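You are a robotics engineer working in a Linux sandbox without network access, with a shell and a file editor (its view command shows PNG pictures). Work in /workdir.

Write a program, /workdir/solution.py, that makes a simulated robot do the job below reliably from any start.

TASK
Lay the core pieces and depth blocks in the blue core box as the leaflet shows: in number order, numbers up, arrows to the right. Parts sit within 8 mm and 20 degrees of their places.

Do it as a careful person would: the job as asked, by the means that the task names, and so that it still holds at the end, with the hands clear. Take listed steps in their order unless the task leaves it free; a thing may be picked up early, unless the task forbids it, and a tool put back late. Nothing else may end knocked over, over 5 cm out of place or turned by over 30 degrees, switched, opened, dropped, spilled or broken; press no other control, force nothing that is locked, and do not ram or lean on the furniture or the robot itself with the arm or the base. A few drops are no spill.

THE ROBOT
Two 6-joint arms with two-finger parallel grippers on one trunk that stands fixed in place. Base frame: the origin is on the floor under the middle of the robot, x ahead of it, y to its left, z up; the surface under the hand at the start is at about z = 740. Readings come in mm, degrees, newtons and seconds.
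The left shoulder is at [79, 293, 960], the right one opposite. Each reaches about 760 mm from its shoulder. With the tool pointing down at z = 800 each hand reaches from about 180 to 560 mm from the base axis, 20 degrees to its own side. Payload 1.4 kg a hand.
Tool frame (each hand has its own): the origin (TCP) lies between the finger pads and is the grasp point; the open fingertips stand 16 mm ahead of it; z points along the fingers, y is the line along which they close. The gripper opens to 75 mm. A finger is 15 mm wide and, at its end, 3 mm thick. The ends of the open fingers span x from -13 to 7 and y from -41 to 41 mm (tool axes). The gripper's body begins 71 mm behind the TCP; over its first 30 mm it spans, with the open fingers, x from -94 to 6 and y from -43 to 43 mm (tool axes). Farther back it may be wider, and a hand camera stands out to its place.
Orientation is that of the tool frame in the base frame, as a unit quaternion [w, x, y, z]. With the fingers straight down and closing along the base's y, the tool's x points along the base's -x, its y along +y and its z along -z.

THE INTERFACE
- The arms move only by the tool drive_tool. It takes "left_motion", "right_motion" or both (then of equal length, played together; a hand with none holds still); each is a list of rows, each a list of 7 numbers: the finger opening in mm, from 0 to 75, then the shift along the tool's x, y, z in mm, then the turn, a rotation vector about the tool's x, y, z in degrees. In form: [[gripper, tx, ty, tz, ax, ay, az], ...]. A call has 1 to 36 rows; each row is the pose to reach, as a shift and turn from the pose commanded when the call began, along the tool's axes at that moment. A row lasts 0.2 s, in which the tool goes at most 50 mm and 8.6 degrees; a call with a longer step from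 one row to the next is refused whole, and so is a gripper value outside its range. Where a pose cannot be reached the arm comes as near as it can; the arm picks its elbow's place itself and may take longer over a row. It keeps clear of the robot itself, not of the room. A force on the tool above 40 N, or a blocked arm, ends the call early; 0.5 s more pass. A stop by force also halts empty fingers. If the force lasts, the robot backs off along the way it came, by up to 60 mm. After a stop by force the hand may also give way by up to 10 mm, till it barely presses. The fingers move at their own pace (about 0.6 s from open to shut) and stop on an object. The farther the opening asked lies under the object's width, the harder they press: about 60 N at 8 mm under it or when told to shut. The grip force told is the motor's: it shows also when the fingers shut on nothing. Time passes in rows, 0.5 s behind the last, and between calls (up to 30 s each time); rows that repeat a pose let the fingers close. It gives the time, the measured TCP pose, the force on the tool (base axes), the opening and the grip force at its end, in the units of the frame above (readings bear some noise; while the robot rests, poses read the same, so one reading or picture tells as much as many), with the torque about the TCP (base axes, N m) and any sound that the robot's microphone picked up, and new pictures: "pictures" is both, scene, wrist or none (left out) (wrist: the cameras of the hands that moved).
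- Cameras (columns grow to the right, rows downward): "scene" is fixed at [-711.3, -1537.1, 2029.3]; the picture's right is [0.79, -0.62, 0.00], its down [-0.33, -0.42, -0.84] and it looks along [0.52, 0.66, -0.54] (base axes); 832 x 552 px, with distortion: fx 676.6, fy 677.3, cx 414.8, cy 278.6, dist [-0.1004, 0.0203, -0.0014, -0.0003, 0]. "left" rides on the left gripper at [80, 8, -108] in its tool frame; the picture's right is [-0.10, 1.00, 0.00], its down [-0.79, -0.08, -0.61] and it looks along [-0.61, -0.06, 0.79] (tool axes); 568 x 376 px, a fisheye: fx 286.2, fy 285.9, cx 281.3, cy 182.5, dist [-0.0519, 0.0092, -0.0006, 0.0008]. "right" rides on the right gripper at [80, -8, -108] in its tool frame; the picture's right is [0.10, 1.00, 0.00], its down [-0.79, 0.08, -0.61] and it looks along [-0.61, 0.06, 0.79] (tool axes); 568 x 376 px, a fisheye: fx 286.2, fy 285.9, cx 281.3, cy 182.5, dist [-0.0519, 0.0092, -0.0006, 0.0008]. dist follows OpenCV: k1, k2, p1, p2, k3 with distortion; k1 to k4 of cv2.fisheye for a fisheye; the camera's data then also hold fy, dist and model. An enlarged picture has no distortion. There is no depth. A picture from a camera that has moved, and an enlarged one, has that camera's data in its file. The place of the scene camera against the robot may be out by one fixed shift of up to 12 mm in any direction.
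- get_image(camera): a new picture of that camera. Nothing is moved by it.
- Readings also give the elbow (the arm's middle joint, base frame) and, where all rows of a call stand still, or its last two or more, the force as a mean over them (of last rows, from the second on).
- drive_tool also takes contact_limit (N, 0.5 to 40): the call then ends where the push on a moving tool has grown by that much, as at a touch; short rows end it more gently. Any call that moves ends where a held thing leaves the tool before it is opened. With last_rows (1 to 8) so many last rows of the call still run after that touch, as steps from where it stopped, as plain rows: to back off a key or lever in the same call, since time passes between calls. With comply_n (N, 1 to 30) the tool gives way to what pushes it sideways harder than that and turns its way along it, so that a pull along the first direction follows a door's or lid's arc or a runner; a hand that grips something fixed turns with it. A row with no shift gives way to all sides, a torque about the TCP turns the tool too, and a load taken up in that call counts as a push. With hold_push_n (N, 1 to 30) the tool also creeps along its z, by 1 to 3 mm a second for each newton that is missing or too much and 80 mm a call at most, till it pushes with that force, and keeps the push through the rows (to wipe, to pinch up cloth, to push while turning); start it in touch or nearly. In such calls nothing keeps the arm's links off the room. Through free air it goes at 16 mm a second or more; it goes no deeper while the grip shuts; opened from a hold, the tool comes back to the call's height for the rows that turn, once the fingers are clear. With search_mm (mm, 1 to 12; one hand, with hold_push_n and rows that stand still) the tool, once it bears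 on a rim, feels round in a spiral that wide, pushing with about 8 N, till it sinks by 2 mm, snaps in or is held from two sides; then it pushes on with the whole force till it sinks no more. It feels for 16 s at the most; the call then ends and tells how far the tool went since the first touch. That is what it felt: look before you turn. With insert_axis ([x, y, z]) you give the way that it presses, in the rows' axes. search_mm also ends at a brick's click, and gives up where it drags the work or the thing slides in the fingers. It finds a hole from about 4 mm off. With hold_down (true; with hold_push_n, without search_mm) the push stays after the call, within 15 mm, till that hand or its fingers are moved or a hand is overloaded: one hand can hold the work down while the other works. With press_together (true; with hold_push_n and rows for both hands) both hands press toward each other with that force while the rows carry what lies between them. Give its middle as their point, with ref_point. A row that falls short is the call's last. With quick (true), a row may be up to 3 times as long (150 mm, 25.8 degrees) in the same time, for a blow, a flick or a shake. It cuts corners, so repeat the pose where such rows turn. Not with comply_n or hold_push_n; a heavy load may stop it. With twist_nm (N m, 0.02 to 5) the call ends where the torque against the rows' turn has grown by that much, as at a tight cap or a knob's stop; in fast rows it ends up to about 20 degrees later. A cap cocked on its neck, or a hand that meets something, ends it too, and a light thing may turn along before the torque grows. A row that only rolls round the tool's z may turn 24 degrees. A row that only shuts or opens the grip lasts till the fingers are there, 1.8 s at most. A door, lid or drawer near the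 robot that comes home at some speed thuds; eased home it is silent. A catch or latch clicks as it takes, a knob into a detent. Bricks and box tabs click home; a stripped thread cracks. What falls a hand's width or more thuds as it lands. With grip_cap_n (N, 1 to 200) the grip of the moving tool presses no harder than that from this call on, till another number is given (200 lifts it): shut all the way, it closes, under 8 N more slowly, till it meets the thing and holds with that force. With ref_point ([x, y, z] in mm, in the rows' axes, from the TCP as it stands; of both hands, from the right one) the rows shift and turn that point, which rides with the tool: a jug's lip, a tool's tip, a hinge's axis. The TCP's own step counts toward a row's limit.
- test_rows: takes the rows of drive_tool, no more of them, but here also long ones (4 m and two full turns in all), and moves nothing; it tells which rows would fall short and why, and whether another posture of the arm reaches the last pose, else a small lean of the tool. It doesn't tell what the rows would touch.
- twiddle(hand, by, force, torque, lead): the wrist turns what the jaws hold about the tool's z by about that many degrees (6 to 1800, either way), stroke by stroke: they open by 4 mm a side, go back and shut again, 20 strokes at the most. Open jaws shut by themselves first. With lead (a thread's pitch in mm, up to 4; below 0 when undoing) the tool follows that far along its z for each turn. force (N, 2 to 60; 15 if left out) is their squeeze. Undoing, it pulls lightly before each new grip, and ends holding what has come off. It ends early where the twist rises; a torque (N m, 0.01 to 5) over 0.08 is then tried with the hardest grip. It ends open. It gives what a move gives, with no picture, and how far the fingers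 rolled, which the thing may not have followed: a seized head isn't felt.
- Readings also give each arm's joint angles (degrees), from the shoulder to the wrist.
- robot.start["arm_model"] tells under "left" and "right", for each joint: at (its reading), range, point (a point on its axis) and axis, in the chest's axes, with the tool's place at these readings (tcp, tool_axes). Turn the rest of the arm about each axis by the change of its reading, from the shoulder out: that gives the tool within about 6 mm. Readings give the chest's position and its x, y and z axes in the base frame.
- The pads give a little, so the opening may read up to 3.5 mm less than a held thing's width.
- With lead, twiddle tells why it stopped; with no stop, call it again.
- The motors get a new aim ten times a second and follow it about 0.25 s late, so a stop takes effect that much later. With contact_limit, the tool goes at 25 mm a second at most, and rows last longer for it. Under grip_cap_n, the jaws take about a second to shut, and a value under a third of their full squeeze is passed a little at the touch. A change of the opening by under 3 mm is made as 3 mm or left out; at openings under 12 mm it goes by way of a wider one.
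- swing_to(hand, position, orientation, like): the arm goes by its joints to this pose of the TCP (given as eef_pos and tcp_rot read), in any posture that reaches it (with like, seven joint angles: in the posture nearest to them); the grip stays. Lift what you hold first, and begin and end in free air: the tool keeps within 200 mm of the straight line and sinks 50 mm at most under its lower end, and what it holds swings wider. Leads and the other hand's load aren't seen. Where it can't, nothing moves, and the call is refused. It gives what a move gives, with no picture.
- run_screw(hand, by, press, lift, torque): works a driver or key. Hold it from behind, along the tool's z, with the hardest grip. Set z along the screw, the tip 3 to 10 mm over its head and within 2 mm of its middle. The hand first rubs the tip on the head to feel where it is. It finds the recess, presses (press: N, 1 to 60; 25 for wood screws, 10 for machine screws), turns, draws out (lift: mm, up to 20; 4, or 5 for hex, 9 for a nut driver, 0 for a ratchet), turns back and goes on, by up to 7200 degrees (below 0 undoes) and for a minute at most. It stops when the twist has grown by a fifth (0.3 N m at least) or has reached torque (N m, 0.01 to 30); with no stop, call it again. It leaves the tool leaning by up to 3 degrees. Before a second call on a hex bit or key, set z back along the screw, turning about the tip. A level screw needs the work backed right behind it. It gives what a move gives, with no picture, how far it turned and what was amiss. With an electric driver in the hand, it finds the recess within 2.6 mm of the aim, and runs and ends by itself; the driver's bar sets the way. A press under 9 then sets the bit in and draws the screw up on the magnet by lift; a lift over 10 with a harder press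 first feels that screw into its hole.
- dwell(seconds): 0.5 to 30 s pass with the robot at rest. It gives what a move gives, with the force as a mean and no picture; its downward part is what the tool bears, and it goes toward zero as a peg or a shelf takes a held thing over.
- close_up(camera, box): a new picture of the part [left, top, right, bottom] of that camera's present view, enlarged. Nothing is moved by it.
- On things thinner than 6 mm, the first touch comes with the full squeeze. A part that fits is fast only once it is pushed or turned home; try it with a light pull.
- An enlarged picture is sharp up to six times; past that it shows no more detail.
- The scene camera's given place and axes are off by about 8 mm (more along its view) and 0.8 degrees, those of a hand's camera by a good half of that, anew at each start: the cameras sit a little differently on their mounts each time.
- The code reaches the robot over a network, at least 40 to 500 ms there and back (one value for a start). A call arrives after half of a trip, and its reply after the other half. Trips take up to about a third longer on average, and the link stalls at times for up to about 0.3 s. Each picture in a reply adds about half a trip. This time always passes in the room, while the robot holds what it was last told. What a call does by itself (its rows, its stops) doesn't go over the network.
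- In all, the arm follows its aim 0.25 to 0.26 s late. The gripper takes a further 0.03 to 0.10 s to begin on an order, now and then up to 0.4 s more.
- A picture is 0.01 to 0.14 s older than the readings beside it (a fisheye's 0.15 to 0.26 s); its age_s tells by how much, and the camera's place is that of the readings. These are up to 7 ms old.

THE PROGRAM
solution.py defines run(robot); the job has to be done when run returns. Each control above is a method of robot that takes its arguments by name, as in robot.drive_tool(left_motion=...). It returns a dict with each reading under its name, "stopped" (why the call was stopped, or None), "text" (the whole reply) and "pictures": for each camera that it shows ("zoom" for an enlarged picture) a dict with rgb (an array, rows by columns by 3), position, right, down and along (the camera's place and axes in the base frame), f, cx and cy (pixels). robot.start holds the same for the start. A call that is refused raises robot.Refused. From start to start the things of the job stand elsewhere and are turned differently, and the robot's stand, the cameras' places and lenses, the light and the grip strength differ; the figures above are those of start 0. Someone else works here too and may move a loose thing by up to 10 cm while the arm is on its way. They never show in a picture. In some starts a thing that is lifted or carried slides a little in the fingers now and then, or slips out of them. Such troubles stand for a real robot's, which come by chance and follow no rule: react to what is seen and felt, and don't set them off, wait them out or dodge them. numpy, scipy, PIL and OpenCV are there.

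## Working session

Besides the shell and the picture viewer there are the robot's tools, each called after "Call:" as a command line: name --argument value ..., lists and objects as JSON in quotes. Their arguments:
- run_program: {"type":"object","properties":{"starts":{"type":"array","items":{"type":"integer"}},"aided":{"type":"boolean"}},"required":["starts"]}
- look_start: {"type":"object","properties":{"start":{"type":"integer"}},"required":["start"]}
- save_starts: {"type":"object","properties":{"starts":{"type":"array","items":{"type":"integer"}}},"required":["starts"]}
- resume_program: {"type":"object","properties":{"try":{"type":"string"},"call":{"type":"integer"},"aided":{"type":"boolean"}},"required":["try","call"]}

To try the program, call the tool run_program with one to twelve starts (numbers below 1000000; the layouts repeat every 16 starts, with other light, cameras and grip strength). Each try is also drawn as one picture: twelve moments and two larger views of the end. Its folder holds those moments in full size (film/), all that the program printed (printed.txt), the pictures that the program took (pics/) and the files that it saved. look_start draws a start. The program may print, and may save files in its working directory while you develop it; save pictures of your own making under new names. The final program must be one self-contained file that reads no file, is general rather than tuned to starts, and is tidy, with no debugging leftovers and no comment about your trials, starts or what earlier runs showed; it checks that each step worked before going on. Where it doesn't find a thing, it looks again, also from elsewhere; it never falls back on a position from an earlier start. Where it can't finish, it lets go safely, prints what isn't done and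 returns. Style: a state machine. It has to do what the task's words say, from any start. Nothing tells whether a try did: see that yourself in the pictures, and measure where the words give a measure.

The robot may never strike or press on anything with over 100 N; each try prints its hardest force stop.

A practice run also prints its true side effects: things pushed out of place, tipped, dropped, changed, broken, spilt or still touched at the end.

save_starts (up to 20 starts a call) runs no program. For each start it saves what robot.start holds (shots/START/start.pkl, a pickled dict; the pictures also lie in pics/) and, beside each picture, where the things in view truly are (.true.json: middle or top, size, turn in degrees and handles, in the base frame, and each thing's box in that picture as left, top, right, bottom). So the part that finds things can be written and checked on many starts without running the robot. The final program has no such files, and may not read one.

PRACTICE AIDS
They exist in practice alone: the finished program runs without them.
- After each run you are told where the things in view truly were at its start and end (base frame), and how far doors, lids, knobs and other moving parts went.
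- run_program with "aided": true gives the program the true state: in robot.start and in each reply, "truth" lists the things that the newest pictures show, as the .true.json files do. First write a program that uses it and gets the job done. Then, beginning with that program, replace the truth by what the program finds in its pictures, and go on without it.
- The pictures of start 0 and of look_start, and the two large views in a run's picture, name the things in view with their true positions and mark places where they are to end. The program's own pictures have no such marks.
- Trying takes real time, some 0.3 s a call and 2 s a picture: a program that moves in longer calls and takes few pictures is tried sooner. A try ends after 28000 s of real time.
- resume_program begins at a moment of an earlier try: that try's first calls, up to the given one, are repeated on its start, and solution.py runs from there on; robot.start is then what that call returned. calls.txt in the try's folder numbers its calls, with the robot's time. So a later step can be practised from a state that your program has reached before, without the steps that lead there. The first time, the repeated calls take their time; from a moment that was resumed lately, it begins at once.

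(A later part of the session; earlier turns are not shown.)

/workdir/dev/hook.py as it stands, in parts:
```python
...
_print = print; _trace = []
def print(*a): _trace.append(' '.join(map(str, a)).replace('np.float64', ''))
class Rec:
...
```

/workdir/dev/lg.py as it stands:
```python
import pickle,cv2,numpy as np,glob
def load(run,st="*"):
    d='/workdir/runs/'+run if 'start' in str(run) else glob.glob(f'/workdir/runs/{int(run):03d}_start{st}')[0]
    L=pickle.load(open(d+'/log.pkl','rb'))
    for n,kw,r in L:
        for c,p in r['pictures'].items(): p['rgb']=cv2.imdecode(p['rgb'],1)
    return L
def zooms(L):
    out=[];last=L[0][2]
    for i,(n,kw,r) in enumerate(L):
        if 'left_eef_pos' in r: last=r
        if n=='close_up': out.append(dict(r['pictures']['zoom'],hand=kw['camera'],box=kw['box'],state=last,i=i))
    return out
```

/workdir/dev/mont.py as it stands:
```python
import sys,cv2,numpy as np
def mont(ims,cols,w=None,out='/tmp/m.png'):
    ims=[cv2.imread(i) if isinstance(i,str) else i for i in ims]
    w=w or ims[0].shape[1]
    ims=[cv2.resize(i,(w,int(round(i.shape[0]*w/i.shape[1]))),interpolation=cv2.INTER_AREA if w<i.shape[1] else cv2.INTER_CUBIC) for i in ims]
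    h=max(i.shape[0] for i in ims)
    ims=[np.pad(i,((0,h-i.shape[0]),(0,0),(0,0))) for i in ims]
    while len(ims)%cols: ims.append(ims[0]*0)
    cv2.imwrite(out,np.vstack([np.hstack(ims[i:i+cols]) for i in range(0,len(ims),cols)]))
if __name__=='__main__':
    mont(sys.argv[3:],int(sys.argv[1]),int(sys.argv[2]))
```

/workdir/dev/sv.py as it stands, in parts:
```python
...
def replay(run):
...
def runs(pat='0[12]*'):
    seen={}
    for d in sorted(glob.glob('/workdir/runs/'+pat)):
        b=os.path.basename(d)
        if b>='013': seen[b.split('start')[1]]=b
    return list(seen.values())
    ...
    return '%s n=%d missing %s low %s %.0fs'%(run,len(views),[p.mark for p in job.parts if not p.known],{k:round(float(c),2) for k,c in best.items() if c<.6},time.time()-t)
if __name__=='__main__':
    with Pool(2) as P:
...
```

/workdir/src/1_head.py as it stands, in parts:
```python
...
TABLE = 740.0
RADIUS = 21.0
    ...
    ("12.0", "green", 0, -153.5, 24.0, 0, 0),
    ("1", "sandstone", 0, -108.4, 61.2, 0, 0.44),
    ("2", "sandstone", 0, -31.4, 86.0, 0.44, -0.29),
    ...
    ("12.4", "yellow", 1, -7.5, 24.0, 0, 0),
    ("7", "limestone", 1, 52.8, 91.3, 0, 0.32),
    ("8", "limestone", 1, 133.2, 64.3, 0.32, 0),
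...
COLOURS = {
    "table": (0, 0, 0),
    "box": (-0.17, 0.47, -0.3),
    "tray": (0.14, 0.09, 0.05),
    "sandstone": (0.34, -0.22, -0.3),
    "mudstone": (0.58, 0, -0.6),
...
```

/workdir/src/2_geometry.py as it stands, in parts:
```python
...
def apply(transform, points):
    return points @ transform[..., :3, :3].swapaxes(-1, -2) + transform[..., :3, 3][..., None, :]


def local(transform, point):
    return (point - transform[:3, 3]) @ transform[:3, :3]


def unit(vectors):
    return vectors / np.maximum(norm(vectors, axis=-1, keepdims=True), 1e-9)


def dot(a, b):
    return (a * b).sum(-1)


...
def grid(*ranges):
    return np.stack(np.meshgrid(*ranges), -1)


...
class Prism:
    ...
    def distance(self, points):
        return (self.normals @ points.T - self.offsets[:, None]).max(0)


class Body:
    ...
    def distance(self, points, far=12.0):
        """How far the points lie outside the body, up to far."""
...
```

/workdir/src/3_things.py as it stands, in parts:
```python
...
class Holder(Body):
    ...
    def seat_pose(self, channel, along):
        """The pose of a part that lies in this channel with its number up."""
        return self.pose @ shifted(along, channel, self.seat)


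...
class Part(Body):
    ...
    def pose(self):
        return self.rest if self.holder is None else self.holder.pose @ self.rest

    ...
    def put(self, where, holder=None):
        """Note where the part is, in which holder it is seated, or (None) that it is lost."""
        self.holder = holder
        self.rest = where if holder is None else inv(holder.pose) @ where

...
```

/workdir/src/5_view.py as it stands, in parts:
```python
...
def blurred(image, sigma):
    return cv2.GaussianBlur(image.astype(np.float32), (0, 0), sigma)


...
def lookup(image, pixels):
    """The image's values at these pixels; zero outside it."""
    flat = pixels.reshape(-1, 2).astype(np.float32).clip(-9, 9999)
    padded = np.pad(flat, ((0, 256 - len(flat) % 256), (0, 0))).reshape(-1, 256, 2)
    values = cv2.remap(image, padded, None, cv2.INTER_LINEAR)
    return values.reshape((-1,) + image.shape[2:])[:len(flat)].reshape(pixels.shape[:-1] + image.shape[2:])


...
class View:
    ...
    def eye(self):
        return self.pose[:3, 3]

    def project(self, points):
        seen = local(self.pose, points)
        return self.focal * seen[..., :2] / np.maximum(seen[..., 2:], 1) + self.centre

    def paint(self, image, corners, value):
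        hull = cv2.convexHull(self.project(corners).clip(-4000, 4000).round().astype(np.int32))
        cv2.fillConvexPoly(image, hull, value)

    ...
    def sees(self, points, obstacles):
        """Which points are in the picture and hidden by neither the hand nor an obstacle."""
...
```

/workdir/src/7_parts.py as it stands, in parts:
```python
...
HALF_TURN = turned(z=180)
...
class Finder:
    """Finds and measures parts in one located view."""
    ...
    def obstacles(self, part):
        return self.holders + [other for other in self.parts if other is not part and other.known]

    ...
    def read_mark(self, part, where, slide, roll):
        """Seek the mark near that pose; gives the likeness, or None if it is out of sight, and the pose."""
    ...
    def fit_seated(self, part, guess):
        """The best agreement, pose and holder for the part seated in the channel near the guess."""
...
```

```bash
cd /workdir/dev; cat > sv2.py <<'E'
from sv import *
def scan(job,views):
    for p in job.parts:
        if p.known: continue
        best=(0,None)
        for v in views:
            f=Finder(v,job.site.found,job.parts)
            for h in job.site.holders[1:]:
                for ch in h.channels:
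                    for T in (np.eye(4),HALF_TURN):
                        l,w=f.read_mark(p,h.seat_pose(ch,0)@T,100,20)
                        if (l or 0)>.7:
                            a,w,hh=f.fit_seated(p,w)
                            if a+l>best[0]: best=(a+l,w,hh)
        if best[1] is not None: p.put(best[1],best[2]);p.guessed=False
        print(p.mark,round(best[0],2),end='; ')
def one(run):
    job,views=replay(run);k=[i for i,v in enumerate(views) if v.arm.side=='right'][0]
    views=views[k-2:k]+views[-2:];scan(job,views);out=[]
    for v in views:
        f=Finder(v,job.site.found,job.parts);rgb=blurred(v.rgb,1.2);S={}
        allp=np.zeros_like(v.free)
        for p in job.parts:
            if p.pose is None: continue
            v.paint(allp,apply(p.pose,p.corners*1.1),1) if (local(v.pose,apply(p.pose,p.corners))[:,2]>20).all() else None
            P=apply(p.pose,p.surface);N=unit(p.areas@p.pose[:3,:3].T);ok=(dot(N,unit(v.eye-P))>.35)&v.sees(P,f.obstacles(p))&(norm(P-v.eye,axis=1)<340)
            # away from the ink
            h,w=p.template.shape;q=p.surface;across=q[:,1] if p.is_block else RADIUS*np.arctan2(q[:,1],q[:,2])
            ink=lookup(blurred(abs(p.template),2),np.c_[q[:,0]*2+w/2-.5,across*2+h/2-.5])*(q[:,2]>10)
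            ok&=(ink<.04)&(abs(q[:,0])<p.length/2-2+30*(abs(unit(p.areas)[:,0])>.5))
            if ok.sum(): S.setdefault(p.material,[]).append(np.c_[lookup(rgb,v.project(P[ok])),N[ok,2]])
        for h in job.site.found:
            g=grid(np.arange(-h.half_length+4,h.half_length-4,5),np.arange(min(h.channels)-30,max(h.channels)+30,3),[h.seat-RADIUS+12]).reshape(-1,3);P=apply(h.pose,g);u=v.project(P)
            ok=(lookup(v.free*(1-allp),u)>.99)&(norm(P-v.eye,axis=1)<340)
            if ok.sum(): S.setdefault(h.colour,[]).append(np.c_[lookup(rgb,u[ok]),np.ones(ok.sum())])
        P=grid(np.arange(190,600,6.),np.arange(-650,650,6.),[TABLE]).reshape(-1,3)
        ok=np.min([h.distance(P+(0,0,3),30.) for h in job.site.found],0)>12
        P=P[ok&(norm(P-v.eye,axis=1)<380)];P=P[v.sees(P,job.site.found)];u=v.project(P);u=u[lookup(allp,u)<.01];S['table']=[np.c_[lookup(rgb,u),np.ones(len(u))]]
        out.append((run,v.arm.side,v.rgb,{k:np.vstack(x) for k,x in S.items()}))
    return out
if __name__=='__main__':
    with Pool(2) as P: D=[x for o in P.imap(one,runs()) for x in o]
    pickle.dump(D,open('/tmp/colours.pkl','wb'));print(len(D))
E
timeout 575 python3 sv2.py
```

```text
9 1.9; 7 1.53; 9 1.4; 8 1.9; 9 1.47; 12.9 1.82; 7 1.73; 9 1.57; 9 1.88; 9 1.55; 9 1.5; 9 1.88; 8 1.91; 9 1.67; 152
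```

```bash
cd /workdir/dev; cat > sv3.py <<'E'
from dv import *
D=pickle.load(open('/tmp/colours.pkl','rb'))
np.set_printoptions(precision=0)
rows=[]
for run,side,im,S in D:
    med=lambda k,q=50:(np.percentile(S[k][S[k][:,3]>.8,:3],q,axis=0).round().astype(int).tolist() if k in S and (S[k][:,3]>.8).sum()>5 else None)
    rows.append((med('table')[1],run[4:],side[0],med('table'),med('tray',10),med('tray'),med('tray',95),med('limestone'),med('sandstone'),med('shale'),med('orange') or med('pink'),np.percentile(im.reshape(-1,3),99.8,axis=0).astype(int).tolist()))
rows.sort(key=lambda r:r[0])
print('table tray10 tray50 tray95 lime sand shale or/pink max')
for r in rows[:4]+rows[10:-12:14]+rows[-12:]: print(*[str(x).replace(', ',' ') for x in r[1:]])
E
python3 sv3.py
```

```text
table tray10 tray50 tray95 lime sand shale or/pink max
start17 r [105 118 101] [71 67 63] [107 103 98] [147 142 136] None [171 131 84] [78 76 77] None [218 211 207]
start38 r [111 125 100] [70 67 58] [104 100 89] [147 142 127] [186 172 144] [160 125 74] [79 76 72] [220 140 147] [233 223 206]
start32 r [113 131 115] [69 68 65] [107 106 102] [148 147 143] [183 175 157] [160 128 83] [78 79 81] [211 147 165] [215 212 208]
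start39 l [115 132 113] [71 69 63] [104 103 96] [152 150 143] [180 172 154] [169 133 85] [63 63 63] [180 120 67] [217 213 198]
start204 l [123 140 120] [72 70 64] [112 110 101] [162 161 151] [205 196 172] [184 142 88] [74 73 71] [185 111 60] [233 226 211]
start38 l [130 148 125] [66 66 60] [104 106 97] [158 160 149] [213 206 179] [182 143 88] [61 62 59] [189 113 66] [232 225 200]
start24 r [136 156 132] [84 82 76] [135 133 123] [177 175 165] [232 222 193] [207 164 104] [97 97 96] [254 181 196] [255 255 253]
start204 r [137 162 142] [91 92 87] [142 144 138] [185 188 182] [241 237 216] [212 174 114] [101 103 105] None [255 254 255]
start53 l [146 166 146] [85 83 79] [126 126 121] [184 182 176] [242 234 215] [206 167 110] [75 75 77] [240 154 86] [255 253 243]
start27 r [155 173 146] [103 97 89] [154 148 138] [205 199 187] [248 236 214] [230 185 119] [115 112 111] [251 206 218] [253 244 237]
start19 r [157 180 152] [103 101 92] [164 162 150] [213 212 197] [254 252 230] [242 200 130] [120 120 117] None [255 255 249]
start57 l [166 188 174] [85 82 82] [128 127 129] [183 183 186] [234 227 221] [191 149 101] [96 97 105] [206 114 55] [241 234 235]
start205 r [175 192 157] [115 108 95] [176 167 149] [231 220 199] [254 255 233] [254 205 129] [130 125 118] [254 230 234] [255 255 252]
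start29 r [176 199 173] [116 113 105] [171 167 158] [223 220 210] [254 254 240] [249 204 134] [130 130 129] [254 211 229] [255 255 255]
start59 r [182 203 173] [118 114 104] [171 167 155] [225 221 208] [255 249 240] [248 207 138] [134 133 131] [255 214 225] [255 249 246]
start202 l [182 204 171] [98 93 83] [149 146 133] [209 207 191] [243 241 229] [222 177 111] None [225 127 56] [246 244 242]
start52 r [178 207 181] [117 117 111] [181 182 174] [237 240 231] [255 255 255] [254 225 150] [133 136 138] None [255 255 255]
start59 l [180 209 178] [93 92 80] [145 147 135] [200 206 191] [239 241 223] [215 179 113] None [188 128 77] [242 245 241]
start201 r [179 215 189] [119 122 117] [188 194 189] [238 249 245] [255 255 255] [254 239 171] [139 145 148] None [255 255 255]
start202 r [188 216 184] [131 129 118] [184 182 169] [239 239 227] [254 254 246] [253 225 156] [144 145 141] [254 226 239] [255 255 255]
start57 l [192 221 204] [114 114 115] [168 168 170] [244 242 245] [255 255 255] [254 218 158] [103 104 112] [249 212 156] [255 255 255]
start202 r [193 221 186] [127 124 114] [190 188 174] [249 248 235] [254 254 254] [254 228 154] [144 144 141] [254 254 254] [255 255 255]
start201 r [198 233 208] [135 137 132] [190 196 190] [245 253 252] [254 254 254] [254 240 172] [145 151 154] [254 252 254] [255 255 255]
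start205 l [208 233 203] [115 109 101] [174 171 161] [241 238 227] [254 254 253] [244 196 124] None [252 158 73] [255 255 255]
start205 l [213 240 208] [130 127 118] [194 191 181] [254 254 249] [254 254 254] [254 235 153] [116 115 115] [245 226 151] [255 255 255]
start202 l [216 243 205] [136 131 118] [189 186 171] [255 255 251] [255 255 254] [255 246 169] [116 114 109] [250 243 188] [255 255 255]
```

```bash
cd /workdir/dev; cat > sv4.py <<'E'
from dv import *
from itertools import product as pr
D=pickle.load(open('/tmp/colours.pkl','rb'));M=list(COLOURS);rng=np.random.default_rng(0)
V=[]
for run,side,im,S in D:
    S={k:x[rng.permutation(len(x))[:250]] for k,x in S.items() if len(x)>=25};V.append((run[4:]+side[0],np.median(S['table'][:,:3],0),S))
def model(knee,soft):
    ex=lambda v:np.minimum(v,knee)-soft*np.log(1-((v-knee)/soft).clip(0))+8
    co=lambda l:np.minimum(np.minimum(l-8,knee)+soft*(1-np.exp(-(l-8-knee).clip(0)/soft)),255)
    C={}
    for m in M:
        ch=[];tp=[]
        for _,t,S in V:
            if m not in S: continue
            x=S[m][:,:3];L=np.log(ex(x)/ex(t));ok=x.max(1)<235
            if ok.sum()>10: ch.append(np.median(L[ok]-L[ok].mean(1,keepdims=True),0))
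            if ok.mean()>.9: tp.append(np.percentile(L.mean(1),[8,92]))
        C[m]=np.median(ch,0),np.percentile(np.array(tp)[:,0],20),np.percentile(np.array(tp)[:,1],70)
    return ex,co,C
def shades(v):
    l=np.log(v+8);return np.stack([l[...,0]-l[...,1],l[...,2]-l[...,1],l.mean(-1)],-1)
def ev(f,verbose=False):
    R={m:[] for m in M};FP={}
    for name,t,S in V:
        for m,x in S.items():
            ok=f(x[:,:3],t);R[m].append((ok[:,M.index(m)].mean(),name))
            for j,o in enumerate(M):
                if o!=m: FP.setdefault((m,o),[]).append(ok[:,j].mean())
    s=' '.join('%s %.2f/%.2f'%(m[:4],min(R[m])[0],np.mean([r[0] for r in R[m]])) for m in M)
    fp=' '.join('%s>%s %.2f/%.2f'%(a[:4],b[:4],np.mean(v),max(v)) for (a,b),v in FP.items() if np.mean(v)>.06 or max(v)>.45)
    return s+'\n     '+fp
def old(x,t):
    def sh(v):
        l=np.log(np.minimum(v,170)-96*np.log(1-((v-170)/96).clip(0))+8);return np.stack([l[...,0]-l[...,1],l[...,2]-l[...,1],l.mean(-1)],-1)
    d=norm((sh(x)[:,None]-sh(t)-np.array(list(COLOURS.values())))*(1,1,.11),axis=-1);return d<=d.min(1,keepdims=True)
def new(knee,soft,w,margin,n=9):
    ex,co,C=model(knee,soft)
    def f(x,t):
        P=np.array([[shades(co(ex(t)*np.exp(C[m][0]+s))) for s in np.linspace(C[m][1],C[m][2],n)] for m in M])
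        d=norm((shades(x)[:,None,None]-P)*(1,1,w),axis=-1).min(-1);return d<=d.min(1,keepdims=True)+margin
    f.C=C;return f
if __name__=='__main__':
    print('old',ev(old))
    for a in [(170,96,.3,0),(150,120,.3,0),(130,150,.3,0),(130,190,.3,0),(170,130,.3,0),(130,150,.6,0),(130,150,.3,.02),(130,150,.3,.04)]: print(a,ev(new(*a)))
    np.set_printoptions(precision=2);print(*new(130,150,.3,0).C.items(),sep='\n')
E
python3 sv4.py | sed 's/np.float64//g'
```

```text
old tabl 0.67/0.93 box 0.98/1.00 tray 0.10/0.90 sand 0.12/0.89 muds 0.06/0.93 lime 0.09/0.83 shal 0.68/0.95 gree 0.47/0.84 yell 0.73/0.94 oran 0.51/0.79 pink 0.66/0.96
     sand>muds 0.02/0.86 sand>oran 0.04/0.51 muds>pink 0.01/0.94 lime>tray 0.11/0.76 lime>shal 0.03/0.89 oran>sand 0.12/0.30 tray>shal 0.08/0.84 gree>tabl 0.07/0.19 gree>tray 0.07/0.39
(170, 96, 0.3, 0) tabl 0.73/0.93 box 0.98/1.00 tray 0.27/0.92 sand 0.15/0.93 muds 0.00/0.93 lime 0.69/0.95 shal 0.51/0.94 gree 0.47/0.84 yell 0.57/0.70 oran 0.44/0.64 pink 0.65/0.92
     sand>muds 0.01/0.78 muds>pink 0.02/1.00 oran>sand 0.26/0.40 shal>tray 0.05/0.47 tray>lime 0.02/0.52 tray>shal 0.05/0.57 gree>tray 0.10/0.47 yell>sand 0.13/0.37 yell>oran 0.17/0.35 pink>lime 0.07/0.35
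(150, 120, 0.3, 0) tabl 0.73/0.93 box 0.98/1.00 tray 0.13/0.88 sand 0.17/0.93 muds 0.00/0.92 lime 0.68/0.94 shal 0.49/0.93 gree 0.47/0.84 yell 0.59/0.73 oran 0.44/0.64 pink 0.65/0.94
     sand>muds 0.01/0.76 muds>pink 0.02/1.00 oran>sand 0.25/0.38 shal>tray 0.06/0.49 tray>lime 0.02/0.56 tray>shal 0.09/0.72 gree>tray 0.10/0.45 yell>sand 0.12/0.37 yell>oran 0.15/0.33
(130, 150, 0.3, 0) tabl 0.73/0.93 box 0.98/1.00 tray 0.01/0.87 sand 0.22/0.93 muds 0.02/0.93 lime 0.50/0.94 shal 0.49/0.92 gree 0.47/0.84 yell 0.60/0.77 oran 0.44/0.65 pink 0.65/0.94
     sand>muds 0.01/0.75 muds>pink 0.02/0.98 lime>tray 0.05/0.50 oran>sand 0.25/0.38 shal>tray 0.07/0.51 tray>lime 0.02/0.48 tray>shal 0.10/0.72 gree>tray 0.10/0.45 yell>sand 0.10/0.32 yell>oran 0.13/0.33
(130, 190, 0.3, 0) tabl 0.73/0.93 box 0.98/1.00 tray 0.02/0.91 sand 0.60/0.94 muds 0.65/0.94 lime 0.40/0.93 shal 0.49/0.93 gree 0.47/0.84 yell 0.60/0.75 oran 0.44/0.66 pink 0.65/0.93
     lime>tray 0.07/0.60 oran>sand 0.24/0.38 shal>tray 0.06/0.49 tray>shal 0.07/0.66 gree>tray 0.10/0.47 yell>sand 0.11/0.33 yell>oran 0.14/0.35
(170, 130, 0.3, 0) tabl 0.73/0.93 box 0.98/1.00 tray 0.03/0.93 sand 0.62/0.94 muds 0.65/0.94 lime 0.28/0.94 shal 0.51/0.94 gree 0.47/0.84 yell 0.54/0.70 oran 0.44/0.64 pink 0.63/0.92
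     lime>tray 0.05/0.72 oran>sand 0.26/0.40 shal>tray 0.05/0.47 tray>shal 0.05/0.66 gree>tray 0.10/0.47 yell>sand 0.14/0.37 yell>oran 0.16/0.37
(130, 150, 0.6, 0) tabl 0.72/0.93 box 0.98/1.00 tray 0.10/0.87 sand 0.22/0.93 muds 0.14/0.93 lime 0.63/0.94 shal 0.47/0.92 gree 0.49/0.84 yell 0.60/0.79 oran 0.44/0.67 pink 0.65/0.93
     sand>muds 0.01/0.73 muds>pink 0.02/0.86 oran>sand 0.23/0.37 shal>tray 0.08/0.51 tray>shal 0.11/0.68 gree>tray 0.11/0.41 yell>sand 0.13/0.33 yell>oran 0.08/0.29
(130, 150, 0.3, 0.02) tabl 0.73/0.94 box 0.98/1.00 tray 0.61/0.95 sand 0.24/0.93 muds 0.14/0.93 lime 0.69/0.95 shal 0.49/0.95 gree 0.47/0.84 yell 0.60/0.80 oran 0.44/0.67 pink 0.65/0.94
     sand>muds 0.01/0.76 muds>pink 0.02/1.00 lime>tray 0.12/0.85 oran>sand 0.27/0.40 shal>tray 0.17/0.77 tray>lime 0.04/0.68 tray>shal 0.20/0.80 gree>tray 0.11/0.47 yell>sand 0.12/0.37 yell>oran 0.16/0.37
(130, 150, 0.3, 0.04) tabl 0.74/0.94 box 0.98/1.00 tray 0.84/0.98 sand 0.27/0.94 muds 0.20/0.94 lime 0.73/0.96 shal 0.67/0.97 gree 0.49/0.85 yell 0.62/0.83 oran 0.44/0.68 pink 0.65/0.95
     sand>muds 0.02/0.78 muds>pink 0.03/1.00 lime>tray 0.23/0.94 oran>sand 0.29/0.43 shal>tray 0.38/0.94 tray>lime 0.09/0.89 tray>shal 0.37/0.87 tray>pink 0.00/0.57 tabl>tray 0.03/0.50 gree>tabl 0.06/0.24 gree>tray 0.12/0.51 gree>shal 0.09/0.36 yell>sand 0.13/0.37 yell>oran 0.19/0.40
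('table', (array([ 0., -0., -0.]), (-0.1851997487474756), (0.1774722847375448)))
('box', (array([-0.26, -0.12,  0.38]), (-0.7375085612333262), (-0.08475262192689917)))
('tray', (array([ 0.07, -0.09,  0.02]), (-0.6993950791872054), (0.20990756690325413)))
('sandstone', (array([ 0.37, -0.06, -0.32]), (-0.8586288372470006), (0.17431530416370972)))
('mudstone', (array([ 0.43, -0.21, -0.22]), (-1.1606382268982642), (-0.1382178898956049)))
('limestone', (array([ 0.15, -0.08, -0.08]), (-0.17139869331665858), (0.5859311000951606)))
('shale', (array([ 0.05, -0.11,  0.05]), (-1.2703517506997029), (-0.2979820936193774)))
('green', (array([-0.14,  0.26, -0.12]), (-1.1151005980570992), (-0.4205419596959626)))
('yellow', (array([ 0.61,  0.19, -0.8 ]), (-0.7228474824509555), (0.2602128720135067)))
('orange', (array([ 0.73, -0.05, -0.68]), (-0.9419762958924214), (0.1101530542094087)))
('pink', (array([ 0.36, -0.3 , -0.06]), (-0.7048256090106462), (0.16005473642860976)))
```

```bash
cd /workdir; ls; wc -l src/*.py; cat src/1_head.py src/5_view.py
```

```text
build.sh
dev
pics
runs
shots
solution.py
src
start0
    80 src/1_head.py
   144 src/2_geometry.py
   142 src/3_things.py
   202 src/4_arm.py
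   197 src/5_view.py
   228 src/6_world.py
   345 src/7_parts.py
   283 src/8_plan.py
   452 src/9_job.py
  2073 total
"""Lay the core pieces and depth blocks in the core box, as the leaflet shows.

The hand cameras find the box, the two trays and every part by fitting their edges and
reading the numbers. The same pictures teach the program how far each arm is from where
it is read. A state machine (class Job) then moves one part at a time, by way of a free
channel where one hand cannot do it in one go, and looks after every step.

Lengths are in mm and angles in degrees. A pose is a 4 x 4 matrix. In the frame of the
box, a tray or a part, x runs along the channels (the way of the arrows) and z is up.
"""
from dataclasses import dataclass
from enum import Enum, auto
from itertools import product
from operator import attrgetter, itemgetter

import cv2
import numpy as np
from numpy.linalg import inv, norm
from scipy.spatial.transform import Rotation

TABLE = 740.0
RADIUS = 21.0
BLOCK_TOP = 23.0
BLOCK_SECTION = ((-21, -11), (-11, -21), (11, -21), (21, -11), (21, BLOCK_TOP), (-21, BLOCK_TOP))
RIGHTWARD = -90.0
ROWS = (71.6, 3.6, -64.4)

# The leaflet, in its order: mark, material, row, place along the row, length, end slants.
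LEAFLET = (
    ("12.0", "green", 0, -153.5, 24.0, 0, 0),
    ("1", "sandstone", 0, -108.4, 61.2, 0, 0.44),
    ("2", "sandstone", 0, -31.4, 86.0, 0.44, -0.29),
    ("3", "sandstone", 0, 49.9, 69.2, -0.29, 0.37),
    ("4", "mudstone", 0, 126.4, 77.9, 0.37, 0),
    ("5", "mudstone", 1, -123.8, 82.7, 0, -0.44),
    ("6", "mudstone", 1, -50.8, 57.1, -0.44, 0),
    ("12.4", "yellow", 1, -7.5, 24.0, 0, 0),
    ("7", "limestone", 1, 52.8, 91.3, 0, 0.32),
    ("8", "limestone", 1, 133.2, 64.3, 0.32, 0),
    ("9", "limestone", 2, -129.2, 72.3, 0, -0.37),
    ("10", "shale", 2, -60.8, 59.1, -0.37, 0),
    ("12.7", "orange", 2, -16.5, 24.0, 0, 0),
    ("11", "shale", 2, 40.2, 85.0, 0, 0.49),
    ("12", "shale", 2, 112.2, 52.9, 0.49, 0),
    ("12.9", "pink", 2, 153.5, 24.0, 0, 0),
)

# Pen strokes of the handwriting, for characters 21.5 high, and the arrow on a core piece.
STROKES = {
    "0": "9.5,9 1,0 0,-6.5 6,-8 13.5,-4 9.5,8.5",
    "1": "1.5,8 3,2.5 0,-8.5",
    "2": "1.5,7.5 8.5,8.5 13,5 0,-8.5 15.5,-6.5",
    "3": "0,7 13,8.5 3.5,1 11.5,-2 11,-7 1,-8.5",
    "4": "0,5.5 2,0 11,1.5; 8.5,8.5 5.5,-8",
    "5": "15,6.5 3,7.5 0,3 9.5,-3 8.5,-8 0.5,-7.5",
    "6": "8,9 3,3 0,-7 3,-9 11,-5 9,-1 3.5,-4.5",
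    "7": "0,8 9,7.5 10,2 4.5,-8; 1.5,-2 13.5,-0.5",
    "8": "6.5,7.5 2.5,8.5 0,4 7,-5.5 4.5,-9 0.5,-6.5 1.5,-2 11,5 11,8",
    "9": "9.5,3 0,1.5 0,5 6,9 9,6 6.5,-8",
    ".": "-4,-8 -3.5,-8.5",
}
ARROW = np.array([(2.7, -1.2), (12.2, -1.2), (12.2, -6.8), (21.1, 0), (12.2, 6.8), (12.2, 1.2), (2.7, 1.2)])

# Colours against that of the table: log(red / green), log(blue / green), log brightness.
COLOURS = {
    "table": (0, 0, 0),
    "box": (-0.17, 0.47, -0.3),
    "tray": (0.14, 0.09, 0.05),
    "sandstone": (0.34, -0.22, -0.3),
    "mudstone": (0.58, 0, -0.6),
    "limestone": (0.2, 0, 0.3),
    "shale": (0.13, 0.16, -0.6),
    "green": (-0.42, -0.34, -0.25),
    "yellow": (0.35, -0.77, 0.15),
    "orange": (0.69, -0.45, -0.3),
    "pink": (0.6, 0.24, 0.3),
}
WHITE_INK_ON = ("mudstone", "shale")


# ---------------------------------------------------------------------------- pictures

WIDE = [84, 0, 484, 200]
FINGERTIPS = [150, 110, 420, 330]
SIGHT = 560.0


def blurred(image, sigma):
    return cv2.GaussianBlur(image.astype(np.float32), (0, 0), sigma)


def filled(mask):
    """The mask with its cracks and holes closed."""
    closed = cv2.morphologyEx(mask.astype(np.uint8), cv2.MORPH_CLOSE, np.ones((5, 5)))
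    outlines = cv2.findContours(closed, cv2.RETR_EXTERNAL, cv2.CHAIN_APPROX_SIMPLE)[0]
    return cv2.drawContours(closed, outlines, -1, 1, cv2.FILLED).astype(np.float32)


def largest_hull(mask, bridge):
    """The convex hull of the mask's largest patch, as a mask; patches that the bridge joins count as one."""
    if not mask.any():
        return mask
    patches = cv2.connectedComponents(np.maximum(mask, bridge).astype(np.uint8))[1]
    largest = (patches == np.bincount(patches[mask > 0]).argmax()) * mask
    return cv2.fillConvexPoly(np.zeros_like(mask), cv2.convexHull(cv2.findNonZero(largest)), 1)


def lookup(image, pixels):
    """The image's values at these pixels; zero outside it."""
    flat = pixels.reshape(-1, 2).astype(np.float32).clip(-9, 9999)
    padded = np.pad(flat, ((0, 256 - len(flat) % 256), (0, 0))).reshape(-1, 256, 2)
    values = cv2.remap(image, padded, None, cv2.INTER_LINEAR)
    return values.reshape((-1,) + image.shape[2:])[:len(flat)].reshape(pixels.shape[:-1] + image.shape[2:])


def classify(rgb):
    """For each pixel the index of its colour in COLOURS, with the table as the reference."""
    values = blurred(rgb, 1.2)
    # The cameras flatten highlights, which would make bright colours look pale.
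    highlights = ((values - 170) / 96).clip(0)
    logs = np.log(np.minimum(values, 170) - 96 * np.log(1 - highlights) + 8)
    shades = np.stack([logs[..., 0] - logs[..., 1], logs[..., 2] - logs[..., 1], logs.mean(-1)], -1)
    samples = shades[::4, ::4][shades[::4, ::4, 2] > 4.2]
    table = np.array([-0.15, -0.16, 4.95])
    for radius in (0.12, 0.08, 0.05, 0.05, 0.04):
        near = norm(samples[:, :2] - table[:2], axis=1) < radius
        if near.sum() > 50:
            table = np.median(samples[near], 0)
    weights = np.array([1, 1, 0.11])
    colours = ((np.array(list(COLOURS.values())) + table) * weights).astype(np.float32)
    return ((shades * weights.astype(np.float32)) @ colours.T - dot(colours, colours) / 2).argmax(-1)


class View:
    """An enlarged, undistorted picture of a hand camera."""

    def __init__(self, arm, picture):
        self.arm, self.rgb = arm, picture["rgb"]
        self.focal, self.centre = picture["f"], np.array([picture["cx"], picture["cy"]])
        self.image = np.log(blurred(self.rgb, 0.7) + 25)
        self.labels = classify(self.rgb)
        reading = frame([picture[axis] for axis in ("right", "down", "along")], picture["position"])
        self.angles = arm.chain.solve(reading @ inv(arm.mount))
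        self.pose = arm.camera_mount(arm.error)
        self.free = np.pad(np.ones(np.array(self.labels.shape) - 6, np.float32), 3)
        finger = FINGER + (0, arm.gap / 2, 0)
        doubt = 2 if arm.knows_fingers else 7
        for corners in (finger, finger * (1, -1, 1), PALM):
            grown = (corners[:, None] + doubt * np.vstack([np.eye(3), -np.eye(3)])).reshape(-1, 3)
            self.paint(self.free, grown, 0)
        self.pose = arm.tool_at(self.angles, arm.error) @ self.pose

    @property
    def eye(self):
        return self.pose[:3, 3]

    def project(self, points):
        seen = local(self.pose, points)
        return self.focal * seen[..., :2] / np.maximum(seen[..., 2:], 1) + self.centre

    def paint(self, image, corners, value):
        hull = cv2.convexHull(self.project(corners).clip(-4000, 4000).round().astype(np.int32))
        cv2.fillConvexPoly(image, hull, value)

    def showing(self, *colours):
        return np.isin(self.labels, [list(COLOURS).index(colour) for colour in colours]).astype(np.float32)

    def sees(self, points, obstacles):
        """Which points are in the picture and hidden by neither the hand nor an obstacle."""
        seen = (lookup(self.free, self.project(points)) > 0.99) & (norm(points - self.eye, axis=1) < SIGHT)
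        nearer = points + unit(self.eye - points)
        for body in obstacles:
            if seen.any():
                seen[seen] = ~body.hides(self.eye, nearer[seen], 1.0 if isinstance(body, Part) else -0.1)
        return seen

    def over_table(self, holders):
        """The part of the picture that the table and the holders take up."""
        cloth = cv2.erode(self.showing("table"), np.ones((13, 13)))
        pixels = [np.argwhere(cloth)[:, ::-1]]
        for holder in holders:
            corners = apply(holder.pose, np.vstack([holder.corners, holder.corners + (0, 0, 40)]))
            pixels.append(self.project(corners[local(self.pose, corners)[:, 2] > 30]))
        region = np.zeros_like(self.free)
        cv2.fillConvexPoly(region, cv2.convexHull(np.vstack(pixels).round().astype(np.int32)), 1)
        return region

    def edges(self, body, where, obstacles, **options):
        """The edge points and directions that should show of the body at that pose."""
        points, tangents = body.edges(local(where, self.eye), **options)
        points, tangents = apply(where, points), tangents @ where[:3, :3].T
        seen = self.sees(points, obstacles)
        return points[seen], tangents[seen]

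    def across(self, points, tangents):
        """Pixels of edge points, with unit vectors along and across the edge."""
        pixels = self.project(points)
        along = unit(self.project(points + tangents * 0.5) - pixels)
        return pixels, along, along[:, ::-1] * (1, -1)

    def match_edges(self, points, tangents, reach):
        """For each edge point the pixel of the likeliest step in colour, the normal, and whether found."""
        pixels, along, normals = self.across(points, tangents)
        offsets = np.arange(-reach - 1, reach + 1.1, 0.5)
        lines = pixels[:, None] + offsets[:, None] * normals[:, None]
        profile = sum(lookup(self.image, lines + side * along[:, None]) for side in (-1.5, 0, 1.5)) / 3
        step = norm(profile[:, 2:] - profile[:, :-2], axis=2)
        before, middle, after, offsets = step[:, :-2], step[:, 1:-1], step[:, 2:], offsets[2:-2]
        peaks = (middle >= before) & (middle > after) & (middle > 0.025)
        merit = peaks * (np.minimum(middle, 0.12) + 0.1 * middle) * np.exp(-(offsets / reach) ** 2)
        best = np.arange(len(points)), merit.argmax(1)
        curve = np.minimum(before[best] - 2 * middle[best] + after[best], -1e-6)
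        offset = offsets[best[1]] + (0.25 * (before[best] - after[best]) / curve).clip(-0.5, 0.5)
        return pixels + offset[:, None] * normals, normals, peaks.any(1)

    def match_outline(self, points, tangents, region, reach):
        """Like match_edges, for an outline that has the region on the side opposite its normals."""
        pixels, _, normals = self.across(points, tangents)
        band = 8
        offsets = np.arange(-reach - band, reach + band + 1.0)
        lines = pixels[:, None] + offsets[:, None] * normals[:, None]
        inside = np.cumsum(lookup(region, lines), 1)
        hidden = np.cumsum(lookup(self.free, lines) < 0.99, 1)
        step = (2 * inside[:, band:-band] - inside[:, :-2 * band] - inside[:, 2 * band:]) / band
        step[hidden[:, 2 * band:] > hidden[:, :-2 * band]] = 0
        offsets = offsets[band:-band]
        best = (step * np.exp(-0.5 * (offsets / reach) ** 2)).argmax(1)
        return pixels + (offsets[best, None] + 0.5) * normals, normals, step[np.arange(len(points)), best] > 0.5

    def misfit(self, points, pixels, normals):
        """How far the pixels lie from the points' images along the normals, and the gradient of that."""
        seen = local(self.pose, points)
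        slope = np.c_[normals, -dot(normals, seen[:, :2]) / seen[:, 2]] * self.focal / seen[:, 2:]
        return dot(pixels - self.project(points), normals), slope @ self.pose[:3, :3].T

    def agreement(self, points, tangents):
        """The share of the edge points at which the picture has an edge."""
        pixels, normals, found = self.match_edges(points, tangents, 3)
        misses = self.misfit(points, pixels, normals)[0]
        return (found * np.exp(-0.5 * (misses / 1.1) ** 2)).sum() / max(len(points), 1)

    def from_above(self, image, height, step):
        """The image as a map of a level plane, and the places of its cells."""
        places = grid(np.arange(60.0, 800, step), np.arange(-760.0, 760, step), [height])[:, :, 0]
        near = norm(places - self.eye, axis=-1) < 1.3 * SIGHT
        return lookup(image * self.free, self.project(places)) * near, places

    def fingertips(self):
        """The pixels of both fingertips, left to right, as seen against the blue box."""
        blue = cv2.resize(self.rgb[..., 2].astype(np.float32), None, fx=4, fy=4, interpolation=cv2.INTER_CUBIC)
        mount = self.arm.camera_mount(self.arm.error)
        tips = []
        for tip in self.arm.fingertips():
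            column, row = (self.project(local(mount, tip) @ self.pose[:3, :3].T + self.eye) * 4).astype(int)
            left, top = column - 200, row - 200
            window = blue[top:top + 480, left:left + 400]
            level = (np.percentile(window[-60:], 10) + np.percentile(window[:60], 30)) / 2
            _, regions, stats, _ = cv2.connectedComponentsWithStats((window < level).astype(np.uint8))
            if len(stats) < 2:
                return None
            rows, columns = np.nonzero(regions == 1 + stats[1:, cv2.CC_STAT_AREA].argmax())
            point = columns[rows < rows.min() + 16]
            if rows.min() == 0 or np.ptp(point) > 70:
                return None
            tips.append(((left + point.mean() + 0.5) / 4 - 0.5, (top + rows.min()) / 4 - 0.5))
        return np.array(tips)


def twist_rows(points, gradients, pivot):
    """How misfits change with a shift of the points and a turn of them about the pivot."""
    return np.c_[gradients, np.radians(np.cross(points - pivot, gradients))]


def trust(misses, reach):
    return 1 / (1 + (misses / max(0.5, reach / 3)) ** 2) ** 2
```

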